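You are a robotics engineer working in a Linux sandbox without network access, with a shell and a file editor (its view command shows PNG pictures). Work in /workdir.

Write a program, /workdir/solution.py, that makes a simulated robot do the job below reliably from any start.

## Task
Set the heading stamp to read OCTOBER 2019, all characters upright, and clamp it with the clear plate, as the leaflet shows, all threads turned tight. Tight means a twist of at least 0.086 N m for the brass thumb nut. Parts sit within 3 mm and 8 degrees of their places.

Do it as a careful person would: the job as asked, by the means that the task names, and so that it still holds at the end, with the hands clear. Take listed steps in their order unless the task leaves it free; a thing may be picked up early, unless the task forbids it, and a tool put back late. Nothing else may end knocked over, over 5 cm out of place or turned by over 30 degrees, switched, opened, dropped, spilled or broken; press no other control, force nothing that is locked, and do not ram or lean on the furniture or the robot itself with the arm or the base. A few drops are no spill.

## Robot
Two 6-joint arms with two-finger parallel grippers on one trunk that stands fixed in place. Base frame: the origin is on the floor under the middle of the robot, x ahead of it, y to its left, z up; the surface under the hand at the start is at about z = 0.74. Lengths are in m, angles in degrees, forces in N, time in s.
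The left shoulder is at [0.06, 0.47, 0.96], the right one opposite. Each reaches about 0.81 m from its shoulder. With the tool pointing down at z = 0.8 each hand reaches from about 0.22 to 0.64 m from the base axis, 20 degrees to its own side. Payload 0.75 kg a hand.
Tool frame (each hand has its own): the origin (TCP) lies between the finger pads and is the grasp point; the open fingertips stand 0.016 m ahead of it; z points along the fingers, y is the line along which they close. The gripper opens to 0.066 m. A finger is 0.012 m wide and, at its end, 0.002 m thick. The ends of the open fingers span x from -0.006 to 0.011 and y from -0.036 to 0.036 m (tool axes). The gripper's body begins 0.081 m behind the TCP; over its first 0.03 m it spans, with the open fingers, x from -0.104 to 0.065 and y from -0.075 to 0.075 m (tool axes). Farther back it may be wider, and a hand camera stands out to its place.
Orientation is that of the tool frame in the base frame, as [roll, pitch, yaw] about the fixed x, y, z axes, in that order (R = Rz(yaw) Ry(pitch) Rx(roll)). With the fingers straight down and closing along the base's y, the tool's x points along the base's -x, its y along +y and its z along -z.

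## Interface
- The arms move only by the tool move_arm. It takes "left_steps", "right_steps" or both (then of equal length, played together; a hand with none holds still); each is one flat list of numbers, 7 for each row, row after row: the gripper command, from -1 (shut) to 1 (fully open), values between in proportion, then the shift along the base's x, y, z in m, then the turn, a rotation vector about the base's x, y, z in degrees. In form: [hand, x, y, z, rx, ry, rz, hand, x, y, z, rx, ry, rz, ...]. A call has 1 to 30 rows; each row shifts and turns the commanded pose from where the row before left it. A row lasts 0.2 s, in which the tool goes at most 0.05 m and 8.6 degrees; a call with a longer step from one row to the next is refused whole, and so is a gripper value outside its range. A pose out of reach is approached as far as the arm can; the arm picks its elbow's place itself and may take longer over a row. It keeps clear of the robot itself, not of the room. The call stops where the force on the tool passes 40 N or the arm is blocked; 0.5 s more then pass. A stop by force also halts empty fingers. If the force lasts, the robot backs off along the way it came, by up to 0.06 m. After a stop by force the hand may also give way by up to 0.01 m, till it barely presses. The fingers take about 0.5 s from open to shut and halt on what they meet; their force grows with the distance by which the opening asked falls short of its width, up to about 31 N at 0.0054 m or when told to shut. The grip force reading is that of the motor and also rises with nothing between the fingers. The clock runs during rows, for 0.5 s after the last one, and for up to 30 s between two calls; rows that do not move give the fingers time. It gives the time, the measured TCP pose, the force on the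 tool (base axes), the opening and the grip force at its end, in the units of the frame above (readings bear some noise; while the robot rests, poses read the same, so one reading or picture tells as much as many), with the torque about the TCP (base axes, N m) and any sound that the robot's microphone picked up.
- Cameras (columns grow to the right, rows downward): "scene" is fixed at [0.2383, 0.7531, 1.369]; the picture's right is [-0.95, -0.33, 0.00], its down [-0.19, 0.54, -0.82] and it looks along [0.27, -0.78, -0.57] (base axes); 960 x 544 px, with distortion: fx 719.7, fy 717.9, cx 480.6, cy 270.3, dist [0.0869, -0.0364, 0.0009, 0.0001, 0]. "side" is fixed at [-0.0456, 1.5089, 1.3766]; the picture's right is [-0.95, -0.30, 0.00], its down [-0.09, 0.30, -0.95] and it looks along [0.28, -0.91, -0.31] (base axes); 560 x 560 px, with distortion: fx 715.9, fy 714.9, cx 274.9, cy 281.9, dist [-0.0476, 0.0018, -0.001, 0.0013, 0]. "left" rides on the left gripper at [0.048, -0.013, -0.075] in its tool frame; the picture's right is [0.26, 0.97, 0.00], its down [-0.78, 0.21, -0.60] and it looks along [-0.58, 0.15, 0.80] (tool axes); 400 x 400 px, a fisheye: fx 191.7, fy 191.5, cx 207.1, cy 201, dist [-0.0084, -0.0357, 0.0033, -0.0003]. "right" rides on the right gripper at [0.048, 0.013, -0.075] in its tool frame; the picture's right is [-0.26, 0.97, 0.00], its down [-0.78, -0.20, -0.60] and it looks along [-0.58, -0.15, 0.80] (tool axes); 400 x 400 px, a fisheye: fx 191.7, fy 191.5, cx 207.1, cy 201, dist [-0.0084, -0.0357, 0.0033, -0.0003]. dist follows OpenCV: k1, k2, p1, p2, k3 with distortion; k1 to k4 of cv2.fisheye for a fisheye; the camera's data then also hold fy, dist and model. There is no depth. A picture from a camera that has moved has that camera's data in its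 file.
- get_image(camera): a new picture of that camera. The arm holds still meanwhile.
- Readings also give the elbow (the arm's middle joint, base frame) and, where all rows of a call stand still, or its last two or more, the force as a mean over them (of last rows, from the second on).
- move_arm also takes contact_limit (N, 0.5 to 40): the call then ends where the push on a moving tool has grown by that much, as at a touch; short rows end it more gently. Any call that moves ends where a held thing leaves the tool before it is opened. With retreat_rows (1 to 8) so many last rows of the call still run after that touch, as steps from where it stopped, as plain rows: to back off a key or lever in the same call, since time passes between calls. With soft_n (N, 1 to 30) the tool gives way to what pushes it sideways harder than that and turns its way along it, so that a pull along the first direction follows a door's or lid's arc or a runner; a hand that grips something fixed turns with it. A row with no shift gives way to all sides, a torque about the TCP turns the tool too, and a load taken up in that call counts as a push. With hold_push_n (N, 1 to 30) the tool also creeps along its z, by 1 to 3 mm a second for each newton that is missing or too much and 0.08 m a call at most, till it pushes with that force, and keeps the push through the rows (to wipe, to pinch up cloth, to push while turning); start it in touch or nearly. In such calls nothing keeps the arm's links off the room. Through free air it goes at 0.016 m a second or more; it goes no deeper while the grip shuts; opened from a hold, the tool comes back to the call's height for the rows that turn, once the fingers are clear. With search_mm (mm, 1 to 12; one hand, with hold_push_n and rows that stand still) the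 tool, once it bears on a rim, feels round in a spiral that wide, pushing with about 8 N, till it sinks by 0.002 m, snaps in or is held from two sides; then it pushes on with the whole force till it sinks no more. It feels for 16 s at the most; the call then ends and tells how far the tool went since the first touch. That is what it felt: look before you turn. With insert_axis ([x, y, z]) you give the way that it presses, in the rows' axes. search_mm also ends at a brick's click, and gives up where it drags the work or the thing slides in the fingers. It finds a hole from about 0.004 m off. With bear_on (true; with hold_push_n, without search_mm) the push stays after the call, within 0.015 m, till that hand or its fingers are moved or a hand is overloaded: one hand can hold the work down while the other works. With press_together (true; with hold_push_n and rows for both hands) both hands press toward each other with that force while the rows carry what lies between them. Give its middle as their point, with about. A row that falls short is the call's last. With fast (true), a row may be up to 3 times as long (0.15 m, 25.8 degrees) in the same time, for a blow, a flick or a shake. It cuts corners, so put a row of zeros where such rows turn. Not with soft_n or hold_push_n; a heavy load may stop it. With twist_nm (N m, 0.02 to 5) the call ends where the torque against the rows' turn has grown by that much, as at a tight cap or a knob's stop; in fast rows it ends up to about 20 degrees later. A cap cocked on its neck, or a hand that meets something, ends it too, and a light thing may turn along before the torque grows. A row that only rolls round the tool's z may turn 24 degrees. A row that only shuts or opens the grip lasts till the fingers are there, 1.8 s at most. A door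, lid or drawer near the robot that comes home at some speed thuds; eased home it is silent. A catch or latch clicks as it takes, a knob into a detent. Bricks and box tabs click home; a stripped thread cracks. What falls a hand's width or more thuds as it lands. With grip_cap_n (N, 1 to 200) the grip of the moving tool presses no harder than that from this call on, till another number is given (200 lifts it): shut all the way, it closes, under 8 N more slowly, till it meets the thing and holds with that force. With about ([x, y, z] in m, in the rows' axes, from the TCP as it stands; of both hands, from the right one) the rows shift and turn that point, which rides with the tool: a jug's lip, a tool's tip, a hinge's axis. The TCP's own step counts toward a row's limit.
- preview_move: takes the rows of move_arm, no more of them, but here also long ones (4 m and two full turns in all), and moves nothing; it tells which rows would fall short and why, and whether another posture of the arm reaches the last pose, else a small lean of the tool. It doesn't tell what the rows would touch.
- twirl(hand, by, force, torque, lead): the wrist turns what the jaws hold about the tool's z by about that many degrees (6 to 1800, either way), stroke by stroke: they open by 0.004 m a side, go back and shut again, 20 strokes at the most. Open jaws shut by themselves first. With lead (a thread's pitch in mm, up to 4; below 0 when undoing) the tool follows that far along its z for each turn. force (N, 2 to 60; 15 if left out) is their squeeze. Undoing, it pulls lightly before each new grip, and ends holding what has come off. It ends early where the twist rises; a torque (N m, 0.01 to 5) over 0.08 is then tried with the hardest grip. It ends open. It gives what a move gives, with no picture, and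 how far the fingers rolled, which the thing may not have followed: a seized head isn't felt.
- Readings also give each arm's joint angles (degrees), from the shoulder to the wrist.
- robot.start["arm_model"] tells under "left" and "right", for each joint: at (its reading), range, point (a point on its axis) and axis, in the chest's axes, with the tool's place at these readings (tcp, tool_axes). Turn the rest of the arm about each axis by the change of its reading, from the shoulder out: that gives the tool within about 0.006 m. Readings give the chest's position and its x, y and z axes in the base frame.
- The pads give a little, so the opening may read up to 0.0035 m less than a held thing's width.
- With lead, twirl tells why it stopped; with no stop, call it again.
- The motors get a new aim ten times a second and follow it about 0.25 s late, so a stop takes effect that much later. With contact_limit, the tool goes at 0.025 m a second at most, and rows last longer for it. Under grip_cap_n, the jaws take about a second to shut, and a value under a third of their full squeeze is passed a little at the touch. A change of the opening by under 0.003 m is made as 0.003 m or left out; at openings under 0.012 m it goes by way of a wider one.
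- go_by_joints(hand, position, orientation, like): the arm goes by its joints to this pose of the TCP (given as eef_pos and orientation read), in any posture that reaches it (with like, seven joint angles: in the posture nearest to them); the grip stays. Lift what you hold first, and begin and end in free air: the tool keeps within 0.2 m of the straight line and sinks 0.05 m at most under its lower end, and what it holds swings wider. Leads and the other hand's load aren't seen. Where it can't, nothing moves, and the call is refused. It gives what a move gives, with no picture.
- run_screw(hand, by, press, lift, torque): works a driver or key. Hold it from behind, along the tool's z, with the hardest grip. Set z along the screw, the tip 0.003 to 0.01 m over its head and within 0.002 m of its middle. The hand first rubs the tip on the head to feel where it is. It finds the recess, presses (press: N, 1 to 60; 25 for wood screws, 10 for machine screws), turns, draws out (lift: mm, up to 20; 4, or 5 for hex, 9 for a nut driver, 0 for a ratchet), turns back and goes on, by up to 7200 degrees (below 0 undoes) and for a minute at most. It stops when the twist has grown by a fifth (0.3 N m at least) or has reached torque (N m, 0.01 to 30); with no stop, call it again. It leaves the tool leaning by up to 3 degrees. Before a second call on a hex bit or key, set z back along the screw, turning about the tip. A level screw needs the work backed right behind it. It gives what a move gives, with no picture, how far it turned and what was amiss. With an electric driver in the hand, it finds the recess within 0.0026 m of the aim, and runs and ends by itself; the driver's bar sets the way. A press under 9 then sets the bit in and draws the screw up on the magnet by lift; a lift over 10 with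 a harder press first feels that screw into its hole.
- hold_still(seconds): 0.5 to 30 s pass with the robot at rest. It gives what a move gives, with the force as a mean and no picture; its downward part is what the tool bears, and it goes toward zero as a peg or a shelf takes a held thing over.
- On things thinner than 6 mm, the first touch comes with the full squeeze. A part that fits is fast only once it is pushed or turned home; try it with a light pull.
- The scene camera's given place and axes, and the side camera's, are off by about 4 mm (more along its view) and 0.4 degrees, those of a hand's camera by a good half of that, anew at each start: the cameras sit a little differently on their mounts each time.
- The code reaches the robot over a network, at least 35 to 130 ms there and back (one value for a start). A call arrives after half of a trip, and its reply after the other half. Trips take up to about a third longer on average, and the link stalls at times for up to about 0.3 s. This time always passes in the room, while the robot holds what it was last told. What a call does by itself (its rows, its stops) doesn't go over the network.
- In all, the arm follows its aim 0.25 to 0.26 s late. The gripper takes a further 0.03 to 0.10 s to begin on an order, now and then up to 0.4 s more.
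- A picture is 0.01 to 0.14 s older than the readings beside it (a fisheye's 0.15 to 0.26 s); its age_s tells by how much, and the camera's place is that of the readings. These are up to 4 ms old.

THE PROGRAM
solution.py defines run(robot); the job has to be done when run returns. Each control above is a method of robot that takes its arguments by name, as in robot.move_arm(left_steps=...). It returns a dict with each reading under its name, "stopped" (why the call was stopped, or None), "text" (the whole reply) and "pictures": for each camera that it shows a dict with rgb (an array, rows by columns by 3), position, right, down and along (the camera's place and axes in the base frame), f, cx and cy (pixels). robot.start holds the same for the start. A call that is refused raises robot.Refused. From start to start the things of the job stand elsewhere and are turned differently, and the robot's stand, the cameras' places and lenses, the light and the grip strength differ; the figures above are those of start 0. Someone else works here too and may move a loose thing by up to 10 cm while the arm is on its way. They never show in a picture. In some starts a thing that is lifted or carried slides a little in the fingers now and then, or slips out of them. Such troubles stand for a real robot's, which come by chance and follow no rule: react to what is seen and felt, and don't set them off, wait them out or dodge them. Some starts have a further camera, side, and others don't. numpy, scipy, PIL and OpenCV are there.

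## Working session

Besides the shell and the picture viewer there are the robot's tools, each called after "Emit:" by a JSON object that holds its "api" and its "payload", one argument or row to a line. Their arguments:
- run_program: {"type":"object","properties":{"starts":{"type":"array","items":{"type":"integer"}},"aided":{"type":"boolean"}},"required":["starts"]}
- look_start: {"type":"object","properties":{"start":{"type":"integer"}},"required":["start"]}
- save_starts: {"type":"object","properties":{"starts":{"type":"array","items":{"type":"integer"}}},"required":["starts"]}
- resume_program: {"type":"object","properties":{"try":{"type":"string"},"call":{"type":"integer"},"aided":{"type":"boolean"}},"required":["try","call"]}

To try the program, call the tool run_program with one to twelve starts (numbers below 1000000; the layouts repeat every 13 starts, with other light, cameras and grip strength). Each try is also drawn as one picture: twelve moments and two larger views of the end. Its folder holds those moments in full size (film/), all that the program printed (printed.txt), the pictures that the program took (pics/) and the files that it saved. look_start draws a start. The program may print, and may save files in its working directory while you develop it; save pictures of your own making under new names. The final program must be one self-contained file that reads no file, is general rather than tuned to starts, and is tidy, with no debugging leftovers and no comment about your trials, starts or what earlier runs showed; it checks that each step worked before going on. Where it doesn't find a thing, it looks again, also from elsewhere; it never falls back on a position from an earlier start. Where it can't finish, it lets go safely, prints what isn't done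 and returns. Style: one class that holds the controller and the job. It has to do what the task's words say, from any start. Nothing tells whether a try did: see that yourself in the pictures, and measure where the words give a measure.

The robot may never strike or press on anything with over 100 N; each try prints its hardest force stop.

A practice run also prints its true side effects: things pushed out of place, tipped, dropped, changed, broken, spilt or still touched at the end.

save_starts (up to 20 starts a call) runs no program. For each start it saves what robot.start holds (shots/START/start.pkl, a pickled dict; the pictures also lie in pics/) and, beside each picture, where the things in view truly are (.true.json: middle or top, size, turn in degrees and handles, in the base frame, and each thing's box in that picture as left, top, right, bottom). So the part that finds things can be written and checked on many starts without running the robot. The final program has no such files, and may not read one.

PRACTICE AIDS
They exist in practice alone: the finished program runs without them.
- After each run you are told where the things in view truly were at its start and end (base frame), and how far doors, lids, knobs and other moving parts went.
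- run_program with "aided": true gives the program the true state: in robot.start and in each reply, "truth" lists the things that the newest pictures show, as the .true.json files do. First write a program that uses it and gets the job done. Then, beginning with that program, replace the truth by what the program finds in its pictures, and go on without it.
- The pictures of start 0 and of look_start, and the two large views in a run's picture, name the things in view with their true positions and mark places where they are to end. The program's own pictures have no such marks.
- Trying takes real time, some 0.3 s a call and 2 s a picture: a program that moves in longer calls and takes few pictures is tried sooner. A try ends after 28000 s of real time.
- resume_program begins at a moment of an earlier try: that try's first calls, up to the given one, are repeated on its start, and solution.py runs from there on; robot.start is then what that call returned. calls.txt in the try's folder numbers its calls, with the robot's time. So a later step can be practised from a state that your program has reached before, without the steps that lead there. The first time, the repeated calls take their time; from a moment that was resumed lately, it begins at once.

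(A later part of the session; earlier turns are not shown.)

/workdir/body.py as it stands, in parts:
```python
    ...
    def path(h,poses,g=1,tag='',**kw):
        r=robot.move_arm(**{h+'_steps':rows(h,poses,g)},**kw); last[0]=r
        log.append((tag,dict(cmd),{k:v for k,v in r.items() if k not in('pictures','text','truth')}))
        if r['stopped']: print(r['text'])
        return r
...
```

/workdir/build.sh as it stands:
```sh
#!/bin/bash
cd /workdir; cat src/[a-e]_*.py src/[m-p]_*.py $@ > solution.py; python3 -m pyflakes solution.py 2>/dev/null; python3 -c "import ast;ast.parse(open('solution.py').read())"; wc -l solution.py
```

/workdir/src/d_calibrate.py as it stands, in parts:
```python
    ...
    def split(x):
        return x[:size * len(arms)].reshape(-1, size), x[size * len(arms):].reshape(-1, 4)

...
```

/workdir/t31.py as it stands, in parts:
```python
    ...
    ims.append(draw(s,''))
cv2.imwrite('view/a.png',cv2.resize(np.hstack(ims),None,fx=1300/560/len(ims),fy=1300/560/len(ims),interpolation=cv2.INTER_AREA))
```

Emit:
{"api": "run_program", "payload": {
  "starts": [200,201,202,203,204,205,206,207,208,209,210,211]
}}

```text
start 200: the program ran to its end; ended at 1568 s after 596 calls; force stops 0; side effects: none; picture: runs/039_start200/film.png
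truly, at the start (base frame, m): stamp frame middle [0.482, -0.125, 0.765], turned -90.0 degrees; letter o peg middle [0.428, 0.092, 0.756], turned -137.0 degrees; letter c peg middle [0.695, 0.189, 0.756], turned -159.0 degrees; letter t peg middle [0.361, -0.31, 0.756], turned 146.0 degrees; letter o peg middle [0.647, -0.184, 0.756], turned -86.0 degrees; letter b peg middle [0.591, -0.106, 0.756], turned -72.0 degrees; letter e peg middle [0.431, 0.234, 0.756], turned -11.0 degrees; letter r peg middle [0.567, -0.044, 0.756], turned -80.0 degrees; figure two peg middle [0.613, -0.461, 0.756], turned 42.0 degrees; figure zero peg middle [0.665, -0.253, 0.756], turned -117.0 degrees; figure one peg middle [0.407, -0.443, 0.756], turned -44.0 degrees; figure nine peg middle [0.393, -0.407, 0.756], turned -176.0 degrees; clear clamp plate middle [0.358, -0.131, 0.753], turned -71.0 degrees; brass thumb nut middle [0.553, -0.154, 0.747], turned 150.0 degrees; brass thumb nut middle [0.623, -0.309, 0.747], turned 146.0 degrees; figure eight peg middle [0.501, -0.293, 0.764], turned -90.0 degrees
truly, at the end (base frame, m): stamp frame middle [0.464, -0.142, 0.765], turned -81.0 degrees; letter o peg middle [0.482, -0.139, 0.758], turned -81.0 degrees; letter c peg middle [0.476, -0.098, 0.758], turned -81.0 degrees; letter t peg middle [0.479, -0.118, 0.758], turned -81.0 degrees; letter o peg middle [0.473, -0.078, 0.758], turned -81.0 degrees; letter b peg middle [0.485, -0.159, 0.758], turned -81.0 degrees; letter e peg middle [0.489, -0.179, 0.758], turned -81.0 degrees; letter r peg middle [0.492, -0.2, 0.758], turned -81.0 degrees; figure two peg middle [0.442, -0.114, 0.758], turned -81.0 degrees; figure zero peg middle [0.445, -0.134, 0.758], turned -81.0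 degrees; figure one peg middle [0.448, -0.154, 0.758], turned -81.0 degrees; figure nine peg middle [0.451, -0.175, 0.758], turned -81.0 degrees; clear clamp plate middle [0.464, -0.141, 0.788], turned -81.0 degrees; brass thumb nut middle [0.451, -0.058, 0.788], turned 151.0 degrees; brass thumb nut middle [0.477, -0.226, 0.788], turned 64.0 degrees; figure three peg middle [0.501, -0.377, 0.764], turned -180.0 degrees
Done.

start 201: the program ran to its end; ended at 1492 s after 582 calls; force stops 0; side effects: none; picture: runs/039_start201/film.png
truly, at the start (base frame, m): stamp frame middle [0.419, -0.084, 0.765], turned -17.0 degrees; letter o peg middle [0.675, 0.146, 0.756], turned 31.0 degrees; letter c peg middle [0.408, 0.044, 0.756], turned -149.0 degrees; letter t peg middle [0.4, 0.004, 0.756], turned -166.0 degrees; letter o peg middle [0.374, 0.229, 0.756], turned -147.0 degrees; letter b peg middle [0.501, 0.276, 0.756], turned -162.0 degrees; letter e peg middle [0.576, 0.276, 0.756], turned -125.0 degrees; letter r peg middle [0.609, 0.313, 0.756], turned 165.0 degrees; figure two peg middle [0.636, -0.365, 0.756], turned -82.0 degrees; figure zero peg middle [0.558, -0.3, 0.756], turned 151.0 degrees; figure one peg middle [0.495, -0.187, 0.756], turned -127.0 degrees; figure nine peg middle [0.398, -0.233, 0.756], turned -51.0 degrees; clear clamp plate middle [0.575, -0.054, 0.753], turned -95.0 degrees; brass thumb nut middle [0.477, -0.416, 0.747], turned 20.0 degrees; brass thumb nut middle [0.292, -0.379, 0.747], turned 125.0 degrees; figure eight peg middle [0.501, -0.243, 0.764], turned -90.0 degrees
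truly, at the end (base frame, m): stamp frame middle [0.419, -0.086, 0.765], turned -17.0 degrees; letter o peg middle [0.425, -0.068, 0.758], turned -17.0 degrees; letter c peg middle [0.386, -0.056, 0.758], turned -18.0 degrees; letter t peg middle [0.405, -0.062, 0.758], turned -17.0 degrees; letter o peg middle [0.366, -0.05, 0.758], turned -17.0 degrees; letter b peg middle [0.444, -0.075, 0.758], turned -17.0 degrees; letter e peg middle [0.464, -0.081, 0.758], turned -18.0 degrees; letter r peg middle [0.484, -0.087, 0.758], turned -18.0 degrees; figure two peg middle [0.385, -0.094, 0.758], turned -17.0 degrees; figure zero peg middle [0.403, -0.1, 0.758], turned -17.0 degrees; figure one peg middle [0.423, -0.106, 0.758], turned -18.0 degrees; figure nine peg middle [0.443, -0.112, 0.758], turned -17.0 degrees; clear clamp plate middle [0.419, -0.085, 0.788], turned -18.0 degrees; brass thumb nut middle [0.5, -0.111, 0.788], turned 65.0 degrees; brass thumb nut middle [0.338, -0.06, 0.788], turned 59.0 degrees; figure three peg middle [0.501, -0.327, 0.764], turned 180.0 degrees
Done.

start 202: the program ran to its end; ended at 1513 s after 594 calls; force stops 0; side effects: none; picture: runs/039_start202/film.png
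truly, at the start (base frame, m): stamp frame middle [0.505, -0.109, 0.765], turned -92.0 degrees; letter o peg middle [0.672, -0.074, 0.756], turned 75.0 degrees; letter c peg middle [0.397, -0.128, 0.756], turned -133.0 degrees; letter t peg middle [0.677, -0.168, 0.756], turned 61.0 degrees; letter o peg middle [0.359, 0.279, 0.756], turned -86.0 degrees; letter b peg middle [0.423, -0.084, 0.756], turned 54.0 degrees; letter e peg middle [0.388, 0.103, 0.756], turned -93.0 degrees; letter r peg middle [0.397, 0.003, 0.756], turned -174.0 degrees; figure two peg middle [0.326, -0.146, 0.756], turned -60.0 degrees; figure zero peg middle [0.413, -0.223, 0.756], turned 66.0 degrees; figure one peg middle [0.572, -0.362, 0.756], turned -46.0 degrees; figure nine peg middle [0.545, -0.495, 0.756], turned -97.0 degrees; clear clamp plate middle [0.595, -0.12, 0.753], turned -90.0 degrees; brass thumb nut middle [0.631, -0.302, 0.747], turned -10.0 degrees; brass thumb nut middle [0.619, -0.45, 0.747], turned -70.0 degrees; letter m peg middle [0.478, 0.053, 0.764], turned -90.0 degrees
truly, at the end (base frame, m): stamp frame middle [0.476, -0.138, 0.765], turned -75.0 degrees; letter o peg middle [0.477, -0.074, 0.758], turned -75.0 degrees; letter c peg middle [0.483, -0.094, 0.758], turned -75.0 degrees; letter t peg middle [0.488, -0.114, 0.758], turned -75.0 degrees; letter o peg middle [0.493, -0.133, 0.758], turned -75.0 degrees; letter b peg middle [0.499, -0.152, 0.758], turned -75.0 degrees; letter e peg middle [0.504, -0.172, 0.758], turned -75.0 degrees; letter r peg middle [0.51, -0.192, 0.758], turned -75.0 degrees; figure two peg middle [0.451, -0.113, 0.758], turned -75.0 degrees; figure zero peg middle [0.456, -0.132, 0.758], turned -75.0 degrees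; figure one peg middle [0.461, -0.152, 0.758], turned -75.0 degrees; figure nine peg middle [0.467, -0.172, 0.758], turned -75.0 degrees; clear clamp plate middle [0.476, -0.138, 0.788], turned -75.0 degrees; brass thumb nut middle [0.453, -0.056, 0.788], turned 70.0 degrees; brass thumb nut middle [0.498, -0.22, 0.788], turned 23.0 degrees; figure three peg middle [0.501, -0.377, 0.764], turned -180.0 degrees
Setback: things have moved around the peg
Setback: the right arm has stopped: stopped in row 8 (right hand): the held thing left the tool; the commanded pose is now the measured one
Done.

start 203: the program ran to its end; ended at 2147 s after 1027 calls; force stops 0; side effects: none; picture: runs/039_start203/film.png
truly, at the start (base frame, m): stamp frame middle [0.435, -0.097, 0.765], turned -8.0 degrees; letter o peg middle [0.473, 0.251, 0.756], turned -129.0 degrees; letter c peg middle [0.326, 0.133, 0.756], turned 6.0 degrees; letter t peg middle [0.513, 0.215, 0.756], turned 150.0 degrees; letter o peg middle [0.604, 0.13, 0.756], turned 35.0 degrees; letter b peg middle [0.426, 0.069, 0.756], turned -120.0 degrees; letter e peg middle [0.343, -0.009, 0.756], turned -155.0 degrees; letter r peg middle [0.653, -0.044, 0.756], turned -11.0 degrees; figure two peg middle [0.625, -0.284, 0.756], turned 86.0 degrees; figure zero peg middle [0.385, -0.341, 0.756], turned -146.0 degrees; figure one peg middle [0.642, -0.413, 0.756], turned -151.0 degrees; figure nine peg middle [0.491, -0.178, 0.756], turned -77.0 degrees; clear clamp plate middle [0.593, -0.153, 0.753], turned -90.0 degrees; brass thumb nut middle [0.458, -0.456, 0.747], turned -81.0 degrees; brass thumb nut middle [0.555, -0.356, 0.747], turned 171.0 degrees; figure eight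 peg middle [0.501, -0.293, 0.764], turned -90.0 degrees
truly, at the end (base frame, m): stamp frame middle [0.435, -0.094, 0.765], turned -10.0 degrees; letter o peg middle [0.437, -0.076, 0.758], turned -11.0 degrees; letter c peg middle [0.398, -0.068, 0.758], turned -10.0 degrees; letter t peg middle [0.418, -0.072, 0.758], turned -10.0 degrees; letter o peg middle [0.378, -0.065, 0.758], turned -10.0 degrees; letter b peg middle [0.459, -0.079, 0.758], turned -10.0 degrees; letter e peg middle [0.478, -0.083, 0.758], turned -10.0 degrees; letter r peg middle [0.499, -0.087, 0.758], turned -10.0 degrees; figure two peg middle [0.402, -0.105, 0.758], turned -10.0 degrees; figure zero peg middle [0.421, -0.109, 0.758], turned -10.0 degrees; figure one peg middle [0.441, -0.113, 0.758], turned -10.0 degrees; figure nine peg middle [0.461, -0.117, 0.758], turned -10.0 degrees; clear clamp plate middle [0.434, -0.093, 0.788], turned -11.0 degrees; brass thumb nut middle [0.436, -0.406, 0.747], turned -58.0 degrees; brass thumb nut middle [0.351, -0.078, 0.788], turned -143.0 degrees; figure three peg middle [0.501, -0.377, 0.764], turned 180.0 degrees
Setback: the right arm has stopped: stopped in row 29 (right hand): the held thing left the tool; the commanded pose is now the measured one
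Setback: the right arm has stopped: stopped in row 11 (right hand): the held thing left the tool; the commanded pose is now the measured one
Setback: the nut isn't where it was
Setback: a part can't be found
Setback: a part can't be found
Setback: a part can't be found
Setback: a part can't be found
Setback: a part can't be found
Setback: a part can't be found
Setback: a part can't be found
Setback: a part can't be found
Not done: starting nut 2, and what follows it.

start 204: the program ran to its end; ended at 1650 s after 651 calls; force stops 0; side effects: none; picture: runs/039_start204/film.png
truly, at the start (base frame, m): stamp frame middle [0.411, -0.089, 0.765], turned 11.0 degrees; letter o peg middle [0.394, 0.039, 0.756], turned 89.0 degrees; letter c peg middle [0.337, 0.159, 0.756], turned 40.0 degrees; letter t peg middle [0.325, 0.044, 0.756], turned 178.0 degrees; letter o peg middle [0.405, -0.012, 0.756], turned -82.0 degrees; letter b peg middle [0.627, 0.277, 0.756], turned -157.0 degrees; letter e peg middle [0.647, 0.182, 0.756], turned 91.0 degrees; letter r peg middle [0.7, 0.197, 0.756], turned -1.0 degrees; figure two peg middle [0.673, -0.284, 0.756], turned -74.0 degrees; figure zero peg middle [0.32, -0.249, 0.756], turned 82.0 degrees; figure one peg middle [0.478, 0.02, 0.756], turned -13.0 degrees; figure nine peg middle [0.347, -0.194, 0.756], turned -131.0 degrees; clear clamp plate middle [0.568, -0.055, 0.753], turned -86.0 degrees; brass thumb nut middle [0.63, -0.077, 0.747], turned 174.0 degrees; brass thumb nut middle [0.603, -0.301, 0.747], turned -164.0 degrees; figure three peg middle [0.501, -0.277, 0.764], turned 180.0 degrees
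truly, at the end (base frame, m): stamp frame middle [0.399, -0.097, 0.765], turned 12.0 degrees; letter o peg middle [0.395, -0.08, 0.758], turned 13.0 degrees; letter c peg middle [0.356, -0.088, 0.758], turned 12.0 degrees; letter t peg middle [0.376, -0.084, 0.758], turned 12.0 degrees; letter o peg middle [0.336, -0.092, 0.758], turned 12.0 degrees; letter b peg middle [0.416, -0.075, 0.758], turned 12.0 degrees; letter e peg middle [0.436, -0.071, 0.758], turned 12.0 degrees; letter r peg middle [0.456, -0.066, 0.758], turned 12.0 degrees; figure two peg middle [0.373, -0.122, 0.758], turned 12.0 degrees; figure zero peg middle [0.393, -0.117, 0.758], turned 13.0 degrees; figure one peg middle [0.413, -0.112, 0.758], turned 12.0 degrees; figure nine peg middle [0.433, -0.108, 0.758], turned 13.0 degrees; clear clamp plate middle [0.399, -0.098, 0.788], turned -168.0 degrees; brass thumb nut middle [0.316, -0.115, 0.788], turned -24.0 degrees; brass thumb nut middle [0.482, -0.079, 0.788], turned -13.0 degrees; figure three peg middle [0.501, -0.277, 0.764], turned 180.0 degrees
Setback: things have moved around the peg
Done.

start 205: the program ran to its end; ended at 1567 s after 617 calls; force stops 0; side effects: none; picture: runs/039_start205/film.png
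truly, at the start (base frame, m): stamp frame middle [0.494, -0.018, 0.765], turned -88.0 degrees; letter o peg middle [0.641, -0.051, 0.756], turned -2.0 degrees; letter c peg middle [0.325, -0.034, 0.756], turned -148.0 degrees; letter t peg middle [0.456, 0.358, 0.756], turned -74.0 degrees; letter o peg middle [0.406, -0.11, 0.756], turned -164.0 degrees; letter b peg middle [0.314, 0.115, 0.756], turned 72.0 degrees; letter e peg middle [0.61, 0.254, 0.756], turned 43.0 degrees; letter r peg middle [0.516, 0.335, 0.756], turned 102.0 degrees; figure two peg middle [0.617, -0.234, 0.756], turned 58.0 degrees; figure zero peg middle [0.352, -0.117, 0.756], turned 146.0 degrees; figure one peg middle [0.556, -0.14, 0.756], turned -89.0 degrees; figure nine peg middle [0.578, -0.207, 0.756], turned -40.0 degrees; clear clamp plate middle [0.637, 0.092, 0.753], turned -90.0 degrees; brass thumb nut middle [0.597, -0.335, 0.747], turned -67.0 degrees; brass thumb nut middle [0.417, -0.02, 0.747], turned 107.0 degrees; figure eight peg middle [0.501, -0.193, 0.764], turned -90.0 degrees
truly, at the end (base frame, m): stamp frame middle [0.455, -0.023, 0.765], turned -62.0 degrees; letter o peg middle [0.471, -0.014, 0.758], turned -62.0 degrees; letter c peg middle [0.452, 0.022, 0.758], turned -62.0 degrees; letter t peg middle [0.461, 0.004, 0.758], turned -62.0 degrees; letter o peg middle [0.442, 0.04, 0.758], turned -62.0 degrees; letter b peg middle [0.481, -0.032, 0.758], turned -62.0 degrees; letter e peg middle [0.489, -0.05, 0.758], turned -62.0 degrees; letter r peg middle [0.5, -0.068, 0.758], turned -62.0 degrees; figure two peg middle [0.425, -0.004, 0.758], turned -62.0 degrees; figure zero peg middle [0.434, -0.022, 0.758], turned -62.0 degrees; figure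 one peg middle [0.444, -0.04, 0.758], turned -62.0 degrees; figure nine peg middle [0.454, -0.058, 0.758], turned -62.0 degrees; clear clamp plate middle [0.455, -0.023, 0.788], turned -62.0 degrees; brass thumb nut middle [0.495, -0.098, 0.787], turned -51.0 degrees; brass thumb nut middle [0.415, 0.052, 0.789], turned -88.0 degrees; figure three peg middle [0.501, -0.277, 0.764], turned 180.0 degrees
Setback: things have moved around the peg
Setback: things have moved around the peg
Done.

start 206: the program ran to its end; ended at 1551 s after 622 calls; force stops 0; side effects: none; picture: runs/039_start206/film.png
truly, at the start (base frame, m): stamp frame middle [0.405, -0.11, 0.765], turned -39.0 degrees; letter o peg middle [0.355, 0.055, 0.756], turned 94.0 degrees; letter c peg middle [0.565, -0.054, 0.756], turned 23.0 degrees; letter t peg middle [0.596, 0.056, 0.756], turned -9.0 degrees; letter o peg middle [0.396, 0.024, 0.756], turned -86.0 degrees; letter b peg middle [0.472, 0.21, 0.756], turned -92.0 degrees; letter e peg middle [0.374, 0.105, 0.756], turned -103.0 degrees; letter r peg middle [0.622, 0.007, 0.756], turned -33.0 degrees; figure two peg middle [0.612, -0.455, 0.756], turned -106.0 degrees; figure zero peg middle [0.352, -0.232, 0.756], turned -11.0 degrees; figure one peg middle [0.535, -0.141, 0.756], turned -2.0 degrees; figure nine peg middle [0.305, -0.411, 0.756], turned 150.0 degrees; clear clamp plate middle [0.652, -0.17, 0.753], turned -91.0 degrees; brass thumb nut middle [0.572, -0.108, 0.747], turned 22.0 degrees; brass thumb nut middle [0.576, -0.332, 0.747], turned 31.0 degrees; figure eight peg middle [0.501, -0.293, 0.764], turned -90.0 degrees
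truly, at the end (base frame, m): stamp frame middle [0.405, -0.11, 0.765], turned -38.0 degrees; letter o peg middle [0.416, -0.095, 0.758], turned -38.0 degrees; letter c peg middle [0.384, -0.071, 0.758], turned -38.0 degrees; letter t peg middle [0.401, -0.083, 0.758], turned -38.0 degrees; letter o peg middle [0.367, -0.058, 0.758], turned -37.0 degrees; letter b peg middle [0.432, -0.108, 0.758], turned -38.0 degrees; letter e peg middle [0.449, -0.121, 0.758], turned -38.0 degrees; letter r peg middle [0.465, -0.134, 0.758], turned -38.0 degrees; figure two peg middle [0.369, -0.105, 0.758], turned -38.0 degrees; figure zero peg middle [0.386, -0.117, 0.758], turned -38.0 degrees; figure one peg middle [0.402, -0.13, 0.758], turned -38.0 degrees; figure nine peg middle [0.418, -0.143, 0.758], turned -38.0 degrees; clear clamp plate middle [0.405, -0.11, 0.788], turned 142.0 degrees; brass thumb nut middle [0.338, -0.058, 0.788], turned 44.0 degrees; brass thumb nut middle [0.472, -0.162, 0.788], turned 152.0 degrees; figure three peg middle [0.501, -0.377, 0.764], turned 180.0 degrees
Done.

start 207: the program ran to its end; ended at 1694 s after 634 calls; force stops 0; side effects: none; picture: runs/039_start207/film.png
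truly, at the start (base frame, m): stamp frame middle [0.367, -0.054, 0.765], turned -117.0 degrees; letter o peg middle [0.514, 0.071, 0.748], turned 89.0 degrees; letter c peg middle [0.639, 0.017, 0.756], turned -132.0 degrees; letter t peg middle [0.639, -0.182, 0.756], turned -108.0 degrees; letter o peg middle [0.475, 0.052, 0.756], turned 44.0 degrees; letter b peg middle [0.308, 0.139, 0.756], turned -86.0 degrees; letter e peg middle [0.475, 0.351, 0.756], turned -89.0 degrees; letter r peg middle [0.268, 0.107, 0.756], turned -67.0 degrees; figure two peg middle [0.509, -0.129, 0.756], turned -180.0 degrees; figure zero peg middle [0.385, -0.344, 0.756], turned 43.0 degrees; figure one peg middle [0.394, -0.211, 0.756], turned 105.0 degrees; figure nine peg middle [0.298, -0.19, 0.756], turned -96.0 degrees; clear clamp plate middle [0.58, -0.015, 0.753], turned -88.0 degrees; brass thumb nut middle [0.56, -0.275, 0.747], turned -110.0 degrees; brass thumb nut middle [0.316, -0.268, 0.747], turned -146.0 degrees; figure eight peg middle [0.501, -0.193, 0.764], turned -90.0 degrees
truly, at the end (base frame, m): stamp frame middle [0.371, -0.054, 0.765], turned -121.0 degrees; letter o peg middle [0.386, -0.063, 0.758], turned -122.0 degrees; letter c peg middle [0.407, -0.028, 0.758], turned -122.0 degrees; letter t peg middle [0.397, -0.046, 0.758], turned -122.0 degrees; letter o peg middle [0.418, -0.011, 0.758], turned -121.0 degrees; letter b peg middle [0.375, -0.081, 0.758], turned -122.0 degrees; letter e peg middle [0.364, -0.099, 0.758], turned -121.0 degrees; letter r peg middle [0.354, -0.116, 0.758], turned -122.0 degrees; figure two peg middle [0.371, -0.018, 0.758], turned -121.0 degrees; figure zero peg middle [0.361, -0.036, 0.758], turned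 -122.0 degrees; figure one peg middle [0.351, -0.053, 0.758], turned -122.0 degrees; figure nine peg middle [0.34, -0.071, 0.758], turned -121.0 degrees; clear clamp plate middle [0.371, -0.054, 0.788], turned -122.0 degrees; brass thumb nut middle [0.326, -0.127, 0.788], turned -29.0 degrees; brass thumb nut middle [0.415, 0.018, 0.788], turned 52.0 degrees; figure three peg middle [0.501, -0.277, 0.764], turned 180.0 degrees
Done.

start 208: the program ran to its end; ended at 1894 s after 734 calls; force stops 0; side effects: none; picture: runs/039_start208/film.png
truly, at the start (base frame, m): stamp frame middle [0.324, -0.175, 0.765], turned -116.0 degrees; letter o peg middle [0.549, 0.023, 0.756], turned -18.0 degrees; letter c peg middle [0.443, 0.036, 0.756], turned 69.0 degrees; letter t peg middle [0.538, 0.298, 0.756], turned -125.0 degrees; letter o peg middle [0.417, 0.164, 0.756], turned -120.0 degrees; letter b peg middle [0.38, 0.113, 0.756], turned -128.0 degrees; letter e peg middle [0.665, 0.231, 0.756], turned 143.0 degrees; letter r peg middle [0.681, 0.324, 0.756], turned -52.0 degrees; figure two peg middle [0.519, -0.029, 0.756], turned -91.0 degrees; figure zero peg middle [0.453, -0.058, 0.756], turned 158.0 degrees; figure one peg middle [0.372, -0.342, 0.756], turned 42.0 degrees; figure nine peg middle [0.61, -0.235, 0.756], turned 119.0 degrees; clear clamp plate middle [0.607, -0.063, 0.753], turned 92.0 degrees; brass thumb nut middle [0.5, -0.173, 0.747], turned -3.0 degrees; brass thumb nut middle [0.691, -0.216, 0.747], turned 139.0 degrees; letter m peg middle [0.528, 0.103, 0.764], turned -90.0 degrees
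truly, at the end (base frame, m): stamp frame middle [0.323, -0.176, 0.765], turned -116.0 degrees; letter o peg middle [0.366, -0.129, 0.758], turned -116.0 degrees; letter c peg middle [0.357, -0.147, 0.758], turned -116.0 degrees; letter t peg middle [0.348, -0.165, 0.758], turned -117.0 degrees; letter o peg middle [0.338, -0.184, 0.758], turned -116.0 degrees; letter b peg middle [0.329, -0.202, 0.758], turned -117.0 degrees; letter e peg middle [0.32, -0.221, 0.758], turned -117.0 degrees; letter r peg middle [0.312, -0.239, 0.758], turned -117.0 degrees; figure two peg middle [0.32, -0.14, 0.758], turned -116.0 degrees; figure zero peg middle [0.311, -0.158, 0.758], turned -117.0 degrees; figure one peg middle [0.302, -0.177, 0.758], turned -116.0 degrees; figure nine peg middle [0.293, -0.196, 0.758], turned -115.0 degrees; clear clamp plate middle [0.323, -0.176, 0.788], turned -116.0 degrees; brass thumb nut middle [0.361, -0.1, 0.788], turned -81.0 degrees; brass thumb nut middle [0.285, -0.252, 0.788], turned -72.0 degrees; figure three peg middle [0.551, -0.327, 0.764], turned 180.0 degrees
Done.

start 209: the program ran to its end; ended at 1728 s after 693 calls; force stops 0; side effects: none; picture: runs/039_start209/film.png
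truly, at the start (base frame, m): stamp frame middle [0.519, -0.137, 0.765], turned 6.0 degrees; letter o peg middle [0.382, -0.176, 0.756], turned 18.0 degrees; letter c peg middle [0.418, -0.004, 0.756], turned -104.0 degrees; letter t peg middle [0.488, -0.065, 0.756], turned -84.0 degrees; letter o peg middle [0.622, 0.04, 0.756], turned -2.0 degrees; letter b peg middle [0.363, -0.111, 0.756], turned -149.0 degrees; letter e peg middle [0.653, -0.123, 0.756], turned 41.0 degrees; letter r peg middle [0.631, 0.088, 0.756], turned -130.0 degrees; figure two peg middle [0.603, -0.392, 0.756], turned -31.0 degrees; figure zero peg middle [0.323, -0.392, 0.756], turned 148.0 degrees; figure one peg middle [0.535, -0.343, 0.756], turned -141.0 degrees; figure nine peg middle [0.294, -0.343, 0.748], turned 19.0 degrees; clear clamp plate middle [0.314, 0.108, 0.753], turned 97.0 degrees; brass thumb nut middle [0.536, -0.265, 0.747], turned -47.0 degrees; brass thumb nut middle [0.556, -0.452, 0.747], turned -44.0 degrees; figure eight peg middle [0.412, -0.255, 0.764], turned -104.0 degrees
truly, at the end (base frame, m): stamp frame middle [0.49, -0.146, 0.765], turned -38.0 degrees; letter o peg middle [0.454, -0.094, 0.758], turned -38.0 degrees; letter c peg middle [0.469, -0.107, 0.758], turned -38.0 degrees; letter t peg middle [0.485, -0.12, 0.758], turned -38.0 degrees; letter o peg middle [0.501, -0.133, 0.758], turned -38.0 degrees; letter b peg middle [0.518, -0.145, 0.758], turned -39.0 degrees; letter e peg middle [0.533, -0.158, 0.758], turned -38.0 degrees; letter r peg middle [0.55, -0.17, 0.758], turned -38.0 degrees; figure two peg middle [0.456, -0.142, 0.758], turned -38.0 degrees; figure zero peg middle [0.471, -0.154, 0.758], turned -38.0 degrees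; figure one peg middle [0.487, -0.166, 0.758], turned -38.0 degrees; figure nine peg middle [0.503, -0.179, 0.758], turned -38.0 degrees; clear clamp plate middle [0.491, -0.147, 0.788], turned 142.0 degrees; brass thumb nut middle [0.423, -0.094, 0.788], turned 27.0 degrees; brass thumb nut middle [0.557, -0.199, 0.788], turned 60.0 degrees; figure three peg middle [0.392, -0.336, 0.764], turned 166.0 degrees
Setback: the right arm has stopped: stopped in row 5 (right hand): the held thing left the tool; the commanded pose is now the measured one
Done.

start 210: the program ran to its end; ended at 1545 s after 745 calls; force stops 0; side effects: none; picture: runs/039_start210/film.png
truly, at the start (base frame, m): stamp frame middle [0.48, -0.02, 0.765], turned -90.0 degrees; letter o peg middle [0.63, 0.215, 0.756], turned -91.0 degrees; letter c peg middle [0.376, 0.037, 0.756], turned 179.0 degrees; letter t peg middle [0.369, -0.031, 0.756], turned -174.0 degrees; letter o peg middle [0.348, -0.085, 0.756], turned -102.0 degrees; letter b peg middle [0.643, 0.182, 0.756], turned 168.0 degrees; letter e peg middle [0.353, 0.09, 0.756], turned 36.0 degrees; letter r peg middle [0.559, 0.092, 0.756], turned -67.0 degrees; figure two peg middle [0.302, -0.047, 0.756], turned -175.0 degrees; figure zero peg middle [0.61, -0.241, 0.756], turned -33.0 degrees; figure one peg middle [0.561, -0.372, 0.756], turned -176.0 degrees; figure nine peg middle [0.553, -0.259, 0.756], turned 141.0 degrees; clear clamp plate middle [0.609, -0.046, 0.753], turned -69.0 degrees; brass thumb nut middle [0.365, -0.267, 0.747], turned -121.0 degrees; brass thumb nut middle [0.565, -0.181, 0.747], turned 94.0 degrees; figure eight peg middle [0.501, -0.193, 0.764], turned -90.0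 degrees
truly, at the end (base frame, m): stamp frame middle [0.457, -0.013, 0.765], turned -77.0 degrees; letter o peg middle [0.63, 0.215, 0.756], turned -91.0 degrees; letter c peg middle [0.466, 0.031, 0.759], turned -77.0 degrees; letter t peg middle [0.441, 0.007, 0.767], turned -80.0 degrees; letter o peg middle [0.462, 0.051, 0.758], turned -77.0 degrees; letter b peg middle [0.643, 0.182, 0.756], turned 168.0 degrees; letter e peg middle [0.353, 0.09, 0.756], turned 36.0 degrees; letter r peg middle [0.559, 0.092, 0.756], turned -67.0 degrees; figure two peg middle [0.302, -0.047, 0.756], turned -175.0 degrees; figure zero peg middle [0.61, -0.241, 0.756], turned -33.0 degrees; figure one peg middle [0.561, -0.372, 0.756], turned -176.0 degrees; figure nine peg middle [0.553, -0.259, 0.756], turned 141.0 degrees; clear clamp plate middle [0.609, -0.046, 0.753], turned -69.0 degrees; brass thumb nut middle [0.365, -0.267, 0.747], turned -121.0 degrees; brass thumb nut middle [0.565, -0.181, 0.747], turned 94.0 degrees; figure three peg middle [0.501, -0.277, 0.764], turned -180.0 degrees
Setback: the peg won't go into its pocket
Setback: a part can't be found
Setback: a part can't be found
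Setback: a part can't be found
Setback: a part can't be found
Setback: a part can't be found
Setback: a part can't be found
Setback: a part can't be found
Not done: setting peg 3, T, and what follows it.

start 211: the program ran to its end; ended at 1563 s after 602 calls; force stops 0; side effects: none; picture: runs/039_start211/film.png
truly, at the start (base frame, m): stamp frame middle [0.368, -0.105, 0.765], turned 172.0 degrees; letter o peg middle [0.363, 0.151, 0.756], turned -128.0 degrees; letter c peg middle [0.575, 0.335, 0.756], turned -6.0 degrees; letter t peg middle [0.324, 0.062, 0.756], turned 154.0 degrees; letter o peg middle [0.478, 0.067, 0.756], turned 63.0 degrees; letter b peg middle [0.661, 0.247, 0.756], turned -125.0 degrees; letter e peg middle [0.512, 0.333, 0.756], turned 9.0 degrees; letter r peg middle [0.431, 0.045, 0.756], turned 59.0 degrees; figure two peg middle [0.315, -0.191, 0.756], turned -169.0 degrees; figure zero peg middle [0.511, -0.35, 0.756], turned -129.0 degrees; figure one peg middle [0.568, -0.365, 0.756], turned 104.0 degrees; figure nine peg middle [0.588, -0.242, 0.756], turned 122.0 degrees; clear clamp plate middle [0.579, -0.017, 0.753], turned 75.0 degrees; brass thumb nut middle [0.592, -0.177, 0.747], turned 21.0 degrees; brass thumb nut middle [0.676, -0.334, 0.747], turned 14.0 degrees; figure eight peg middle [0.501, -0.193, 0.764], turned -90.0 degrees
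truly, at the end (base frame, m): stamp frame middle [0.369, -0.106, 0.765], turned 172.0 degrees; letter o peg middle [0.367, -0.124, 0.758], turned 172.0 degrees; letter c peg middle [0.408, -0.129, 0.758], turned 171.0 degrees; letter t peg middle [0.388, -0.126, 0.758], turned 172.0 degrees; letter o peg middle [0.427, -0.133, 0.758], turned 172.0 degrees; letter b peg middle [0.347, -0.121, 0.758], turned 172.0 degrees; letter e peg middle [0.327, -0.118, 0.758], turned 172.0 degrees; letter r peg middle [0.306, -0.115, 0.758], turned 172.0 degrees; figure two peg middle [0.402, -0.092, 0.758], turned 172.0 degrees; figure zero peg middle [0.382, -0.089, 0.758], turned 172.0 degrees; figure one peg middle [0.361, -0.087, 0.758], turned 172.0 degrees; figure nine peg middle [0.342, -0.084, 0.758], turned 172.0 degrees; clear clamp plate middle [0.369, -0.106, 0.788], turned -8.0 degrees; brass thumb nut middle [0.454, -0.118, 0.788], turned -27.0 degrees; brass thumb nut middle [0.285, -0.094, 0.788], turned -166.0 degrees; figure three peg middle [0.501, -0.277, 0.764], turned 180.0 degrees
Done.
```

```bash
cd /workdir; ls runs/039_start203/pics | wc -l; ls runs/039_start203/pics | tail -4; ls runs/039_start203/film; grep -n "" runs/039_start203/calls.txt | sed -n 1,3p; grep -i "left the\|stop" runs/039_start{202,203,209,210}/calls.txt | head; python3 -c "
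from PIL import Image
for s in (203,210):
    im=Image.open(f'runs/039_start{s}/film.png');print(im.size)"
```

```text
700
996_right.json
996_right.png
998_right.json
998_right.png
00_0s.png
01_48s.png
02_92s.png
03_188s.png
04_314s.png
05_496s.png
06_768s.png
07_951s.png
08_1172s.png
09_1450s.png
10_1788s.png
11_2147s.png
1:1 0.8 s move_arm
2:2 1.6 s go_by_joints
3:3 3.9 s move_arm
(1280, 1000)
(1280, 1000)
```

```bash
cd /workdir; ./build.sh src/z_dev.py; cat > pv.py <<'E'
import sys,glob,cv2,numpy as np,os
run=sys.argv[1];a,b=int(sys.argv[2]),int(sys.argv[3]);z=float(sys.argv[4]) if len(sys.argv)>4 else 0.8
fs=sorted((int(os.path.basename(f).split('_')[0]),f) for f in glob.glob(f'runs/{run}/pics/*.png'))
ims=[]
for n,f in fs:
    if a<=n<=b:
        im=cv2.resize(cv2.imread(f)[20:340,40:360],None,fx=z,fy=z,interpolation=cv2.INTER_AREA if z<1 else cv2.INTER_CUBIC);cv2.putText(im,str(n),(3,16),0,.5,(0,255,255),2);ims.append(im)
w=1300//ims[0].shape[1];ims=ims[:w*(800//ims[0].shape[0])]
ims+=[0*ims[0]]*(-len(ims)%w)
cv2.imwrite('view/a.png',np.vstack([np.hstack(ims[i:i+w]) for i in range(0,len(ims),w)]))
E
python3 pv.py 039_start210 95 170
```

```text
2009 solution.py
```

View /workdir/view/a.png

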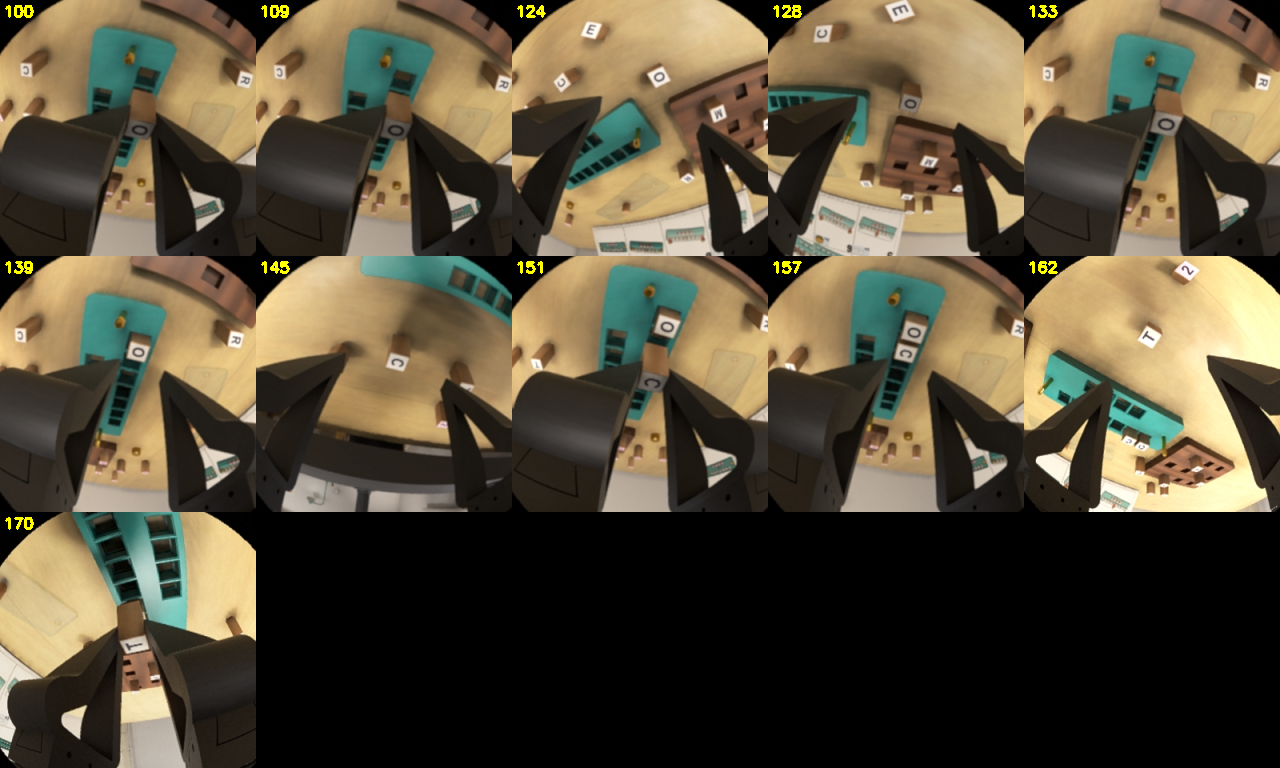

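Emit:
{"api": "run_program", "payload": {
  "starts": [210,203,202,209,205],
  "aided": true
}}

```text
start 210: the program ran to its end; ended at 1609 s after 617 calls; force stops 0; side effects: none; picture: runs/040_start210/film.png
truly, at the start (base frame, m): stamp frame middle [0.48, -0.02, 0.765], turned -90.0 degrees; letter o peg middle [0.63, 0.215, 0.756], turned -91.0 degrees; letter c peg middle [0.376, 0.037, 0.756], turned 179.0 degrees; letter t peg middle [0.369, -0.031, 0.756], turned -174.0 degrees; letter o peg middle [0.348, -0.085, 0.756], turned -102.0 degrees; letter b peg middle [0.643, 0.182, 0.756], turned 168.0 degrees; letter e peg middle [0.353, 0.09, 0.756], turned 36.0 degrees; letter r peg middle [0.559, 0.092, 0.756], turned -67.0 degrees; figure two peg middle [0.302, -0.047, 0.756], turned -175.0 degrees; figure zero peg middle [0.61, -0.241, 0.756], turned -33.0 degrees; figure one peg middle [0.561, -0.372, 0.756], turned -176.0 degrees; figure nine peg middle [0.553, -0.259, 0.756], turned 141.0 degrees; clear clamp plate middle [0.609, -0.046, 0.753], turned -69.0 degrees; brass thumb nut middle [0.365, -0.267, 0.747], turned -121.0 degrees; brass thumb nut middle [0.565, -0.181, 0.747], turned 94.0 degrees; figure eight peg middle [0.501, -0.193, 0.764], turned -90.0 degrees
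truly, at the end (base frame, m): stamp frame middle [0.473, -0.012, 0.765], turned -86.0 degrees; letter o peg middle [0.49, -0.011, 0.758], turned -86.0 degrees; letter c peg middle [0.488, 0.03, 0.758], turned -85.0 degrees; letter t peg middle [0.489, 0.011, 0.758], turned -86.0 degrees; letter o peg middle [0.486, 0.051, 0.758], turned -86.0 degrees; letter b peg middle [0.493, -0.03, 0.758], turned -86.0 degrees; letter e peg middle [0.494, -0.051, 0.758], turned -86.0 degrees; letter r peg middle [0.496, -0.071, 0.758], turned -86.0 degrees; figure two peg middle [0.453, 0.018, 0.758], turned -86.0 degrees; figure zero peg middle [0.455, -0.003, 0.758], turned -86.0 degrees; figure one peg middle [0.456, -0.023, 0.758], turned -86.0 degrees; figure nine peg middle [0.458, -0.043, 0.758], turned -86.0 degrees; clear clamp plate middle [0.473, -0.012, 0.788], turned 94.0 degrees; brass thumb nut middle [0.479, -0.096, 0.788], turned -8.0 degrees; brass thumb nut middle [0.466, 0.073, 0.788], turned -129.0 degrees; figure three peg middle [0.501, -0.277, 0.764], turned -180.0 degrees

start 203: the program ran to its end; ended at 1517 s after 578 calls; force stops 0; side effects: none; picture: runs/040_start203/film.png
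truly, at the start (base frame, m): stamp frame middle [0.435, -0.097, 0.765], turned -8.0 degrees; letter o peg middle [0.473, 0.251, 0.756], turned -129.0 degrees; letter c peg middle [0.326, 0.133, 0.756], turned 6.0 degrees; letter t peg middle [0.513, 0.215, 0.756], turned 150.0 degrees; letter o peg middle [0.604, 0.13, 0.756], turned 35.0 degrees; letter b peg middle [0.426, 0.069, 0.756], turned -120.0 degrees; letter e peg middle [0.343, -0.009, 0.756], turned -155.0 degrees; letter r peg middle [0.653, -0.044, 0.756], turned -11.0 degrees; figure two peg middle [0.625, -0.284, 0.756], turned 86.0 degrees; figure zero peg middle [0.385, -0.341, 0.756], turned -146.0 degrees; figure one peg middle [0.642, -0.413, 0.756], turned -151.0 degrees; figure nine peg middle [0.491, -0.178, 0.756], turned -77.0 degrees; clear clamp plate middle [0.593, -0.153, 0.753], turned -90.0 degrees; brass thumb nut middle [0.458, -0.456, 0.747], turned -81.0 degrees; brass thumb nut middle [0.555, -0.356, 0.747], turned 171.0 degrees; figure eight peg middle [0.501, -0.293, 0.764], turned -90.0 degrees
truly, at the end (base frame, m): stamp frame middle [0.436, -0.095, 0.765], turned -10.0 degrees; letter o peg middle [0.439, -0.077, 0.758], turned -10.0 degrees; letter c peg middle [0.399, -0.07, 0.758], turned -10.0 degrees; letter t peg middle [0.419, -0.073, 0.758], turned -10.0 degrees; letter o peg middle [0.379, -0.067, 0.758], turned -10.0 degrees; letter b peg middle [0.459, -0.08, 0.758], turned -10.0 degrees; letter e peg middle [0.48, -0.084, 0.758], turned -10.0 degrees; letter r peg middle [0.5, -0.087, 0.758], turned -10.0 degrees; figure two peg middle [0.402, -0.107, 0.758], turned -10.0 degrees; figure zero peg middle [0.423, -0.11, 0.758], turned -10.0 degrees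; figure one peg middle [0.443, -0.114, 0.758], turned -9.0 degrees; figure nine peg middle [0.464, -0.117, 0.758], turned -9.0 degrees; clear clamp plate middle [0.436, -0.094, 0.788], turned -10.0 degrees; brass thumb nut middle [0.52, -0.109, 0.788], turned 0.0 degrees; brass thumb nut middle [0.352, -0.08, 0.788], turned 123.0 degrees; figure three peg middle [0.501, -0.377, 0.764], turned 180.0 degrees

start 202: the program ran to its end; ended at 1440 s after 583 calls; force stops 0; side effects: none; picture: runs/040_start202/film.png
truly, at the start (base frame, m): stamp frame middle [0.505, -0.109, 0.765], turned -92.0 degrees; letter o peg middle [0.672, -0.074, 0.756], turned 75.0 degrees; letter c peg middle [0.397, -0.128, 0.756], turned -133.0 degrees; letter t peg middle [0.677, -0.168, 0.756], turned 61.0 degrees; letter o peg middle [0.359, 0.279, 0.756], turned -86.0 degrees; letter b peg middle [0.423, -0.084, 0.756], turned 54.0 degrees; letter e peg middle [0.388, 0.103, 0.756], turned -93.0 degrees; letter r peg middle [0.397, 0.003, 0.756], turned -174.0 degrees; figure two peg middle [0.326, -0.146, 0.756], turned -60.0 degrees; figure zero peg middle [0.413, -0.223, 0.756], turned 66.0 degrees; figure one peg middle [0.572, -0.362, 0.756], turned -46.0 degrees; figure nine peg middle [0.545, -0.495, 0.756], turned -97.0 degrees; clear clamp plate middle [0.595, -0.12, 0.753], turned -90.0 degrees; brass thumb nut middle [0.631, -0.302, 0.747], turned -10.0 degrees; brass thumb nut middle [0.619, -0.45, 0.747], turned -70.0 degrees; letter m peg middle [0.478, 0.053, 0.764], turned -90.0 degrees
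truly, at the end (base frame, m): stamp frame middle [0.481, -0.135, 0.765], turned -78.0 degrees; letter o peg middle [0.485, -0.07, 0.758], turned -78.0 degrees; letter c peg middle [0.49, -0.091, 0.758], turned -78.0 degrees; letter t peg middle [0.494, -0.11, 0.758], turned -78.0 degrees; letter o peg middle [0.498, -0.131, 0.758], turned -77.0 degrees; letter b peg middle [0.502, -0.15, 0.758], turned -78.0 degrees; letter e peg middle [0.507, -0.17, 0.758], turned -78.0 degrees; letter r peg middle [0.512, -0.19, 0.758], turned -78.0 degrees; figure two peg middle [0.457, -0.108, 0.758], turned -78.0 degrees; figure zero peg middle [0.461, -0.128, 0.758], turned -77.0 degrees; figure one peg middle [0.466, -0.148, 0.758], turned -78.0 degrees; figure nine peg middle [0.47, -0.169, 0.758], turned -78.0 degrees; clear clamp plate middle [0.481, -0.134, 0.788], turned -78.0 degrees; brass thumb nut middle [0.462, -0.052, 0.788], turned 84.0 degrees; brass thumb nut middle [0.499, -0.218, 0.788], turned 19.0 degrees; figure three peg middle [0.501, -0.377, 0.764], turned -180.0 degrees

start 209: the program ran to its end; ended at 1837 s after 741 calls; force stops 0; side effects: none; picture: runs/040_start209/film.png
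truly, at the start (base frame, m): stamp frame middle [0.519, -0.137, 0.765], turned 6.0 degrees; letter o peg middle [0.382, -0.176, 0.756], turned 18.0 degrees; letter c peg middle [0.418, -0.004, 0.756], turned -104.0 degrees; letter t peg middle [0.488, -0.065, 0.756], turned -84.0 degrees; letter o peg middle [0.622, 0.04, 0.756], turned -2.0 degrees; letter b peg middle [0.363, -0.111, 0.756], turned -149.0 degrees; letter e peg middle [0.653, -0.123, 0.756], turned 41.0 degrees; letter r peg middle [0.631, 0.088, 0.756], turned -130.0 degrees; figure two peg middle [0.603, -0.392, 0.756], turned -31.0 degrees; figure zero peg middle [0.323, -0.392, 0.756], turned 148.0 degrees; figure one peg middle [0.535, -0.343, 0.756], turned -141.0 degrees; figure nine peg middle [0.294, -0.343, 0.748], turned 19.0 degrees; clear clamp plate middle [0.314, 0.108, 0.753], turned 97.0 degrees; brass thumb nut middle [0.536, -0.265, 0.747], turned -47.0 degrees; brass thumb nut middle [0.556, -0.452, 0.747], turned -44.0 degrees; figure eight peg middle [0.412, -0.255, 0.764], turned -104.0 degrees
truly, at the end (base frame, m): stamp frame middle [0.472, -0.168, 0.765], turned -21.0 degrees; letter o peg middle [0.422, -0.129, 0.758], turned -21.0 degrees; letter c peg middle [0.441, -0.136, 0.758], turned -21.0 degrees; letter t peg middle [0.459, -0.143, 0.758], turned -21.0 degrees; letter o peg middle [0.479, -0.151, 0.758], turned -21.0 degrees; letter b peg middle [0.498, -0.159, 0.758], turned -20.0 degrees; letter e peg middle [0.517, -0.166, 0.758], turned -20.0 degrees; letter r peg middle [0.536, -0.173, 0.758], turned -20.0 degrees; figure two peg middle [0.437, -0.174, 0.758], turned -20.0 degrees; figure zero peg middle [0.457, -0.181, 0.758], turned -20.0 degrees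; figure one peg middle [0.476, -0.188, 0.758], turned -21.0 degrees; figure nine peg middle [0.495, -0.195, 0.758], turned -20.0 degrees; clear clamp plate middle [0.472, -0.168, 0.788], turned 160.0 degrees; brass thumb nut middle [0.393, -0.138, 0.788], turned 5.0 degrees; brass thumb nut middle [0.552, -0.198, 0.788], turned 102.0 degrees; figure three peg middle [0.392, -0.336, 0.764], turned 166.0 degrees

start 205: the program ran to its end; ended at 1689 s after 618 calls; force stops 0; side effects: none; picture: runs/040_start205/film.png
truly, at the start (base frame, m): stamp frame middle [0.494, -0.018, 0.765], turned -88.0 degrees; letter o peg middle [0.641, -0.051, 0.756], turned -2.0 degrees; letter c peg middle [0.325, -0.034, 0.756], turned -148.0 degrees; letter t peg middle [0.456, 0.358, 0.756], turned -74.0 degrees; letter o peg middle [0.406, -0.11, 0.756], turned -164.0 degrees; letter b peg middle [0.314, 0.115, 0.756], turned 72.0 degrees; letter e peg middle [0.61, 0.254, 0.756], turned 43.0 degrees; letter r peg middle [0.516, 0.335, 0.756], turned 102.0 degrees; figure two peg middle [0.617, -0.234, 0.756], turned 58.0 degrees; figure zero peg middle [0.352, -0.117, 0.756], turned 146.0 degrees; figure one peg middle [0.556, -0.14, 0.756], turned -89.0 degrees; figure nine peg middle [0.578, -0.207, 0.756], turned -40.0 degrees; clear clamp plate middle [0.637, 0.092, 0.753], turned -90.0 degrees; brass thumb nut middle [0.597, -0.335, 0.747], turned -67.0 degrees; brass thumb nut middle [0.417, -0.02, 0.747], turned 107.0 degrees; figure eight peg middle [0.501, -0.193, 0.764], turned -90.0 degrees
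truly, at the end (base frame, m): stamp frame middle [0.446, -0.016, 0.765], turned -59.0 degrees; letter o peg middle [0.462, -0.007, 0.758], turned -59.0 degrees; letter c peg middle [0.441, 0.029, 0.758], turned -59.0 degrees; letter t peg middle [0.451, 0.011, 0.758], turned -59.0 degrees; letter o peg middle [0.429, 0.046, 0.758], turned -59.0 degrees; letter b peg middle [0.473, -0.024, 0.758], turned -59.0 degrees; letter e peg middle [0.483, -0.042, 0.758], turned -59.0 degrees; letter r peg middle [0.494, -0.059, 0.758], turned -59.0 degrees; figure two peg middle [0.415, 0.001, 0.758], turned -58.0 degrees; figure zero peg middle [0.426, -0.016, 0.758], turned -59.0 degrees; figure one peg middle [0.437, -0.033, 0.758], turned -59.0 degrees; figure nine peg middle [0.447, -0.051, 0.758], turned -59.0 degrees; clear clamp plate middle [0.447, -0.015, 0.788], turned -59.0 degrees; brass thumb nut middle [0.491, -0.088, 0.788], turned 42.0 degrees; brass thumb nut middle [0.402, 0.057, 0.788], turned 22.0 degrees; figure three peg middle [0.501, -0.277, 0.764], turned 180.0 degrees
```

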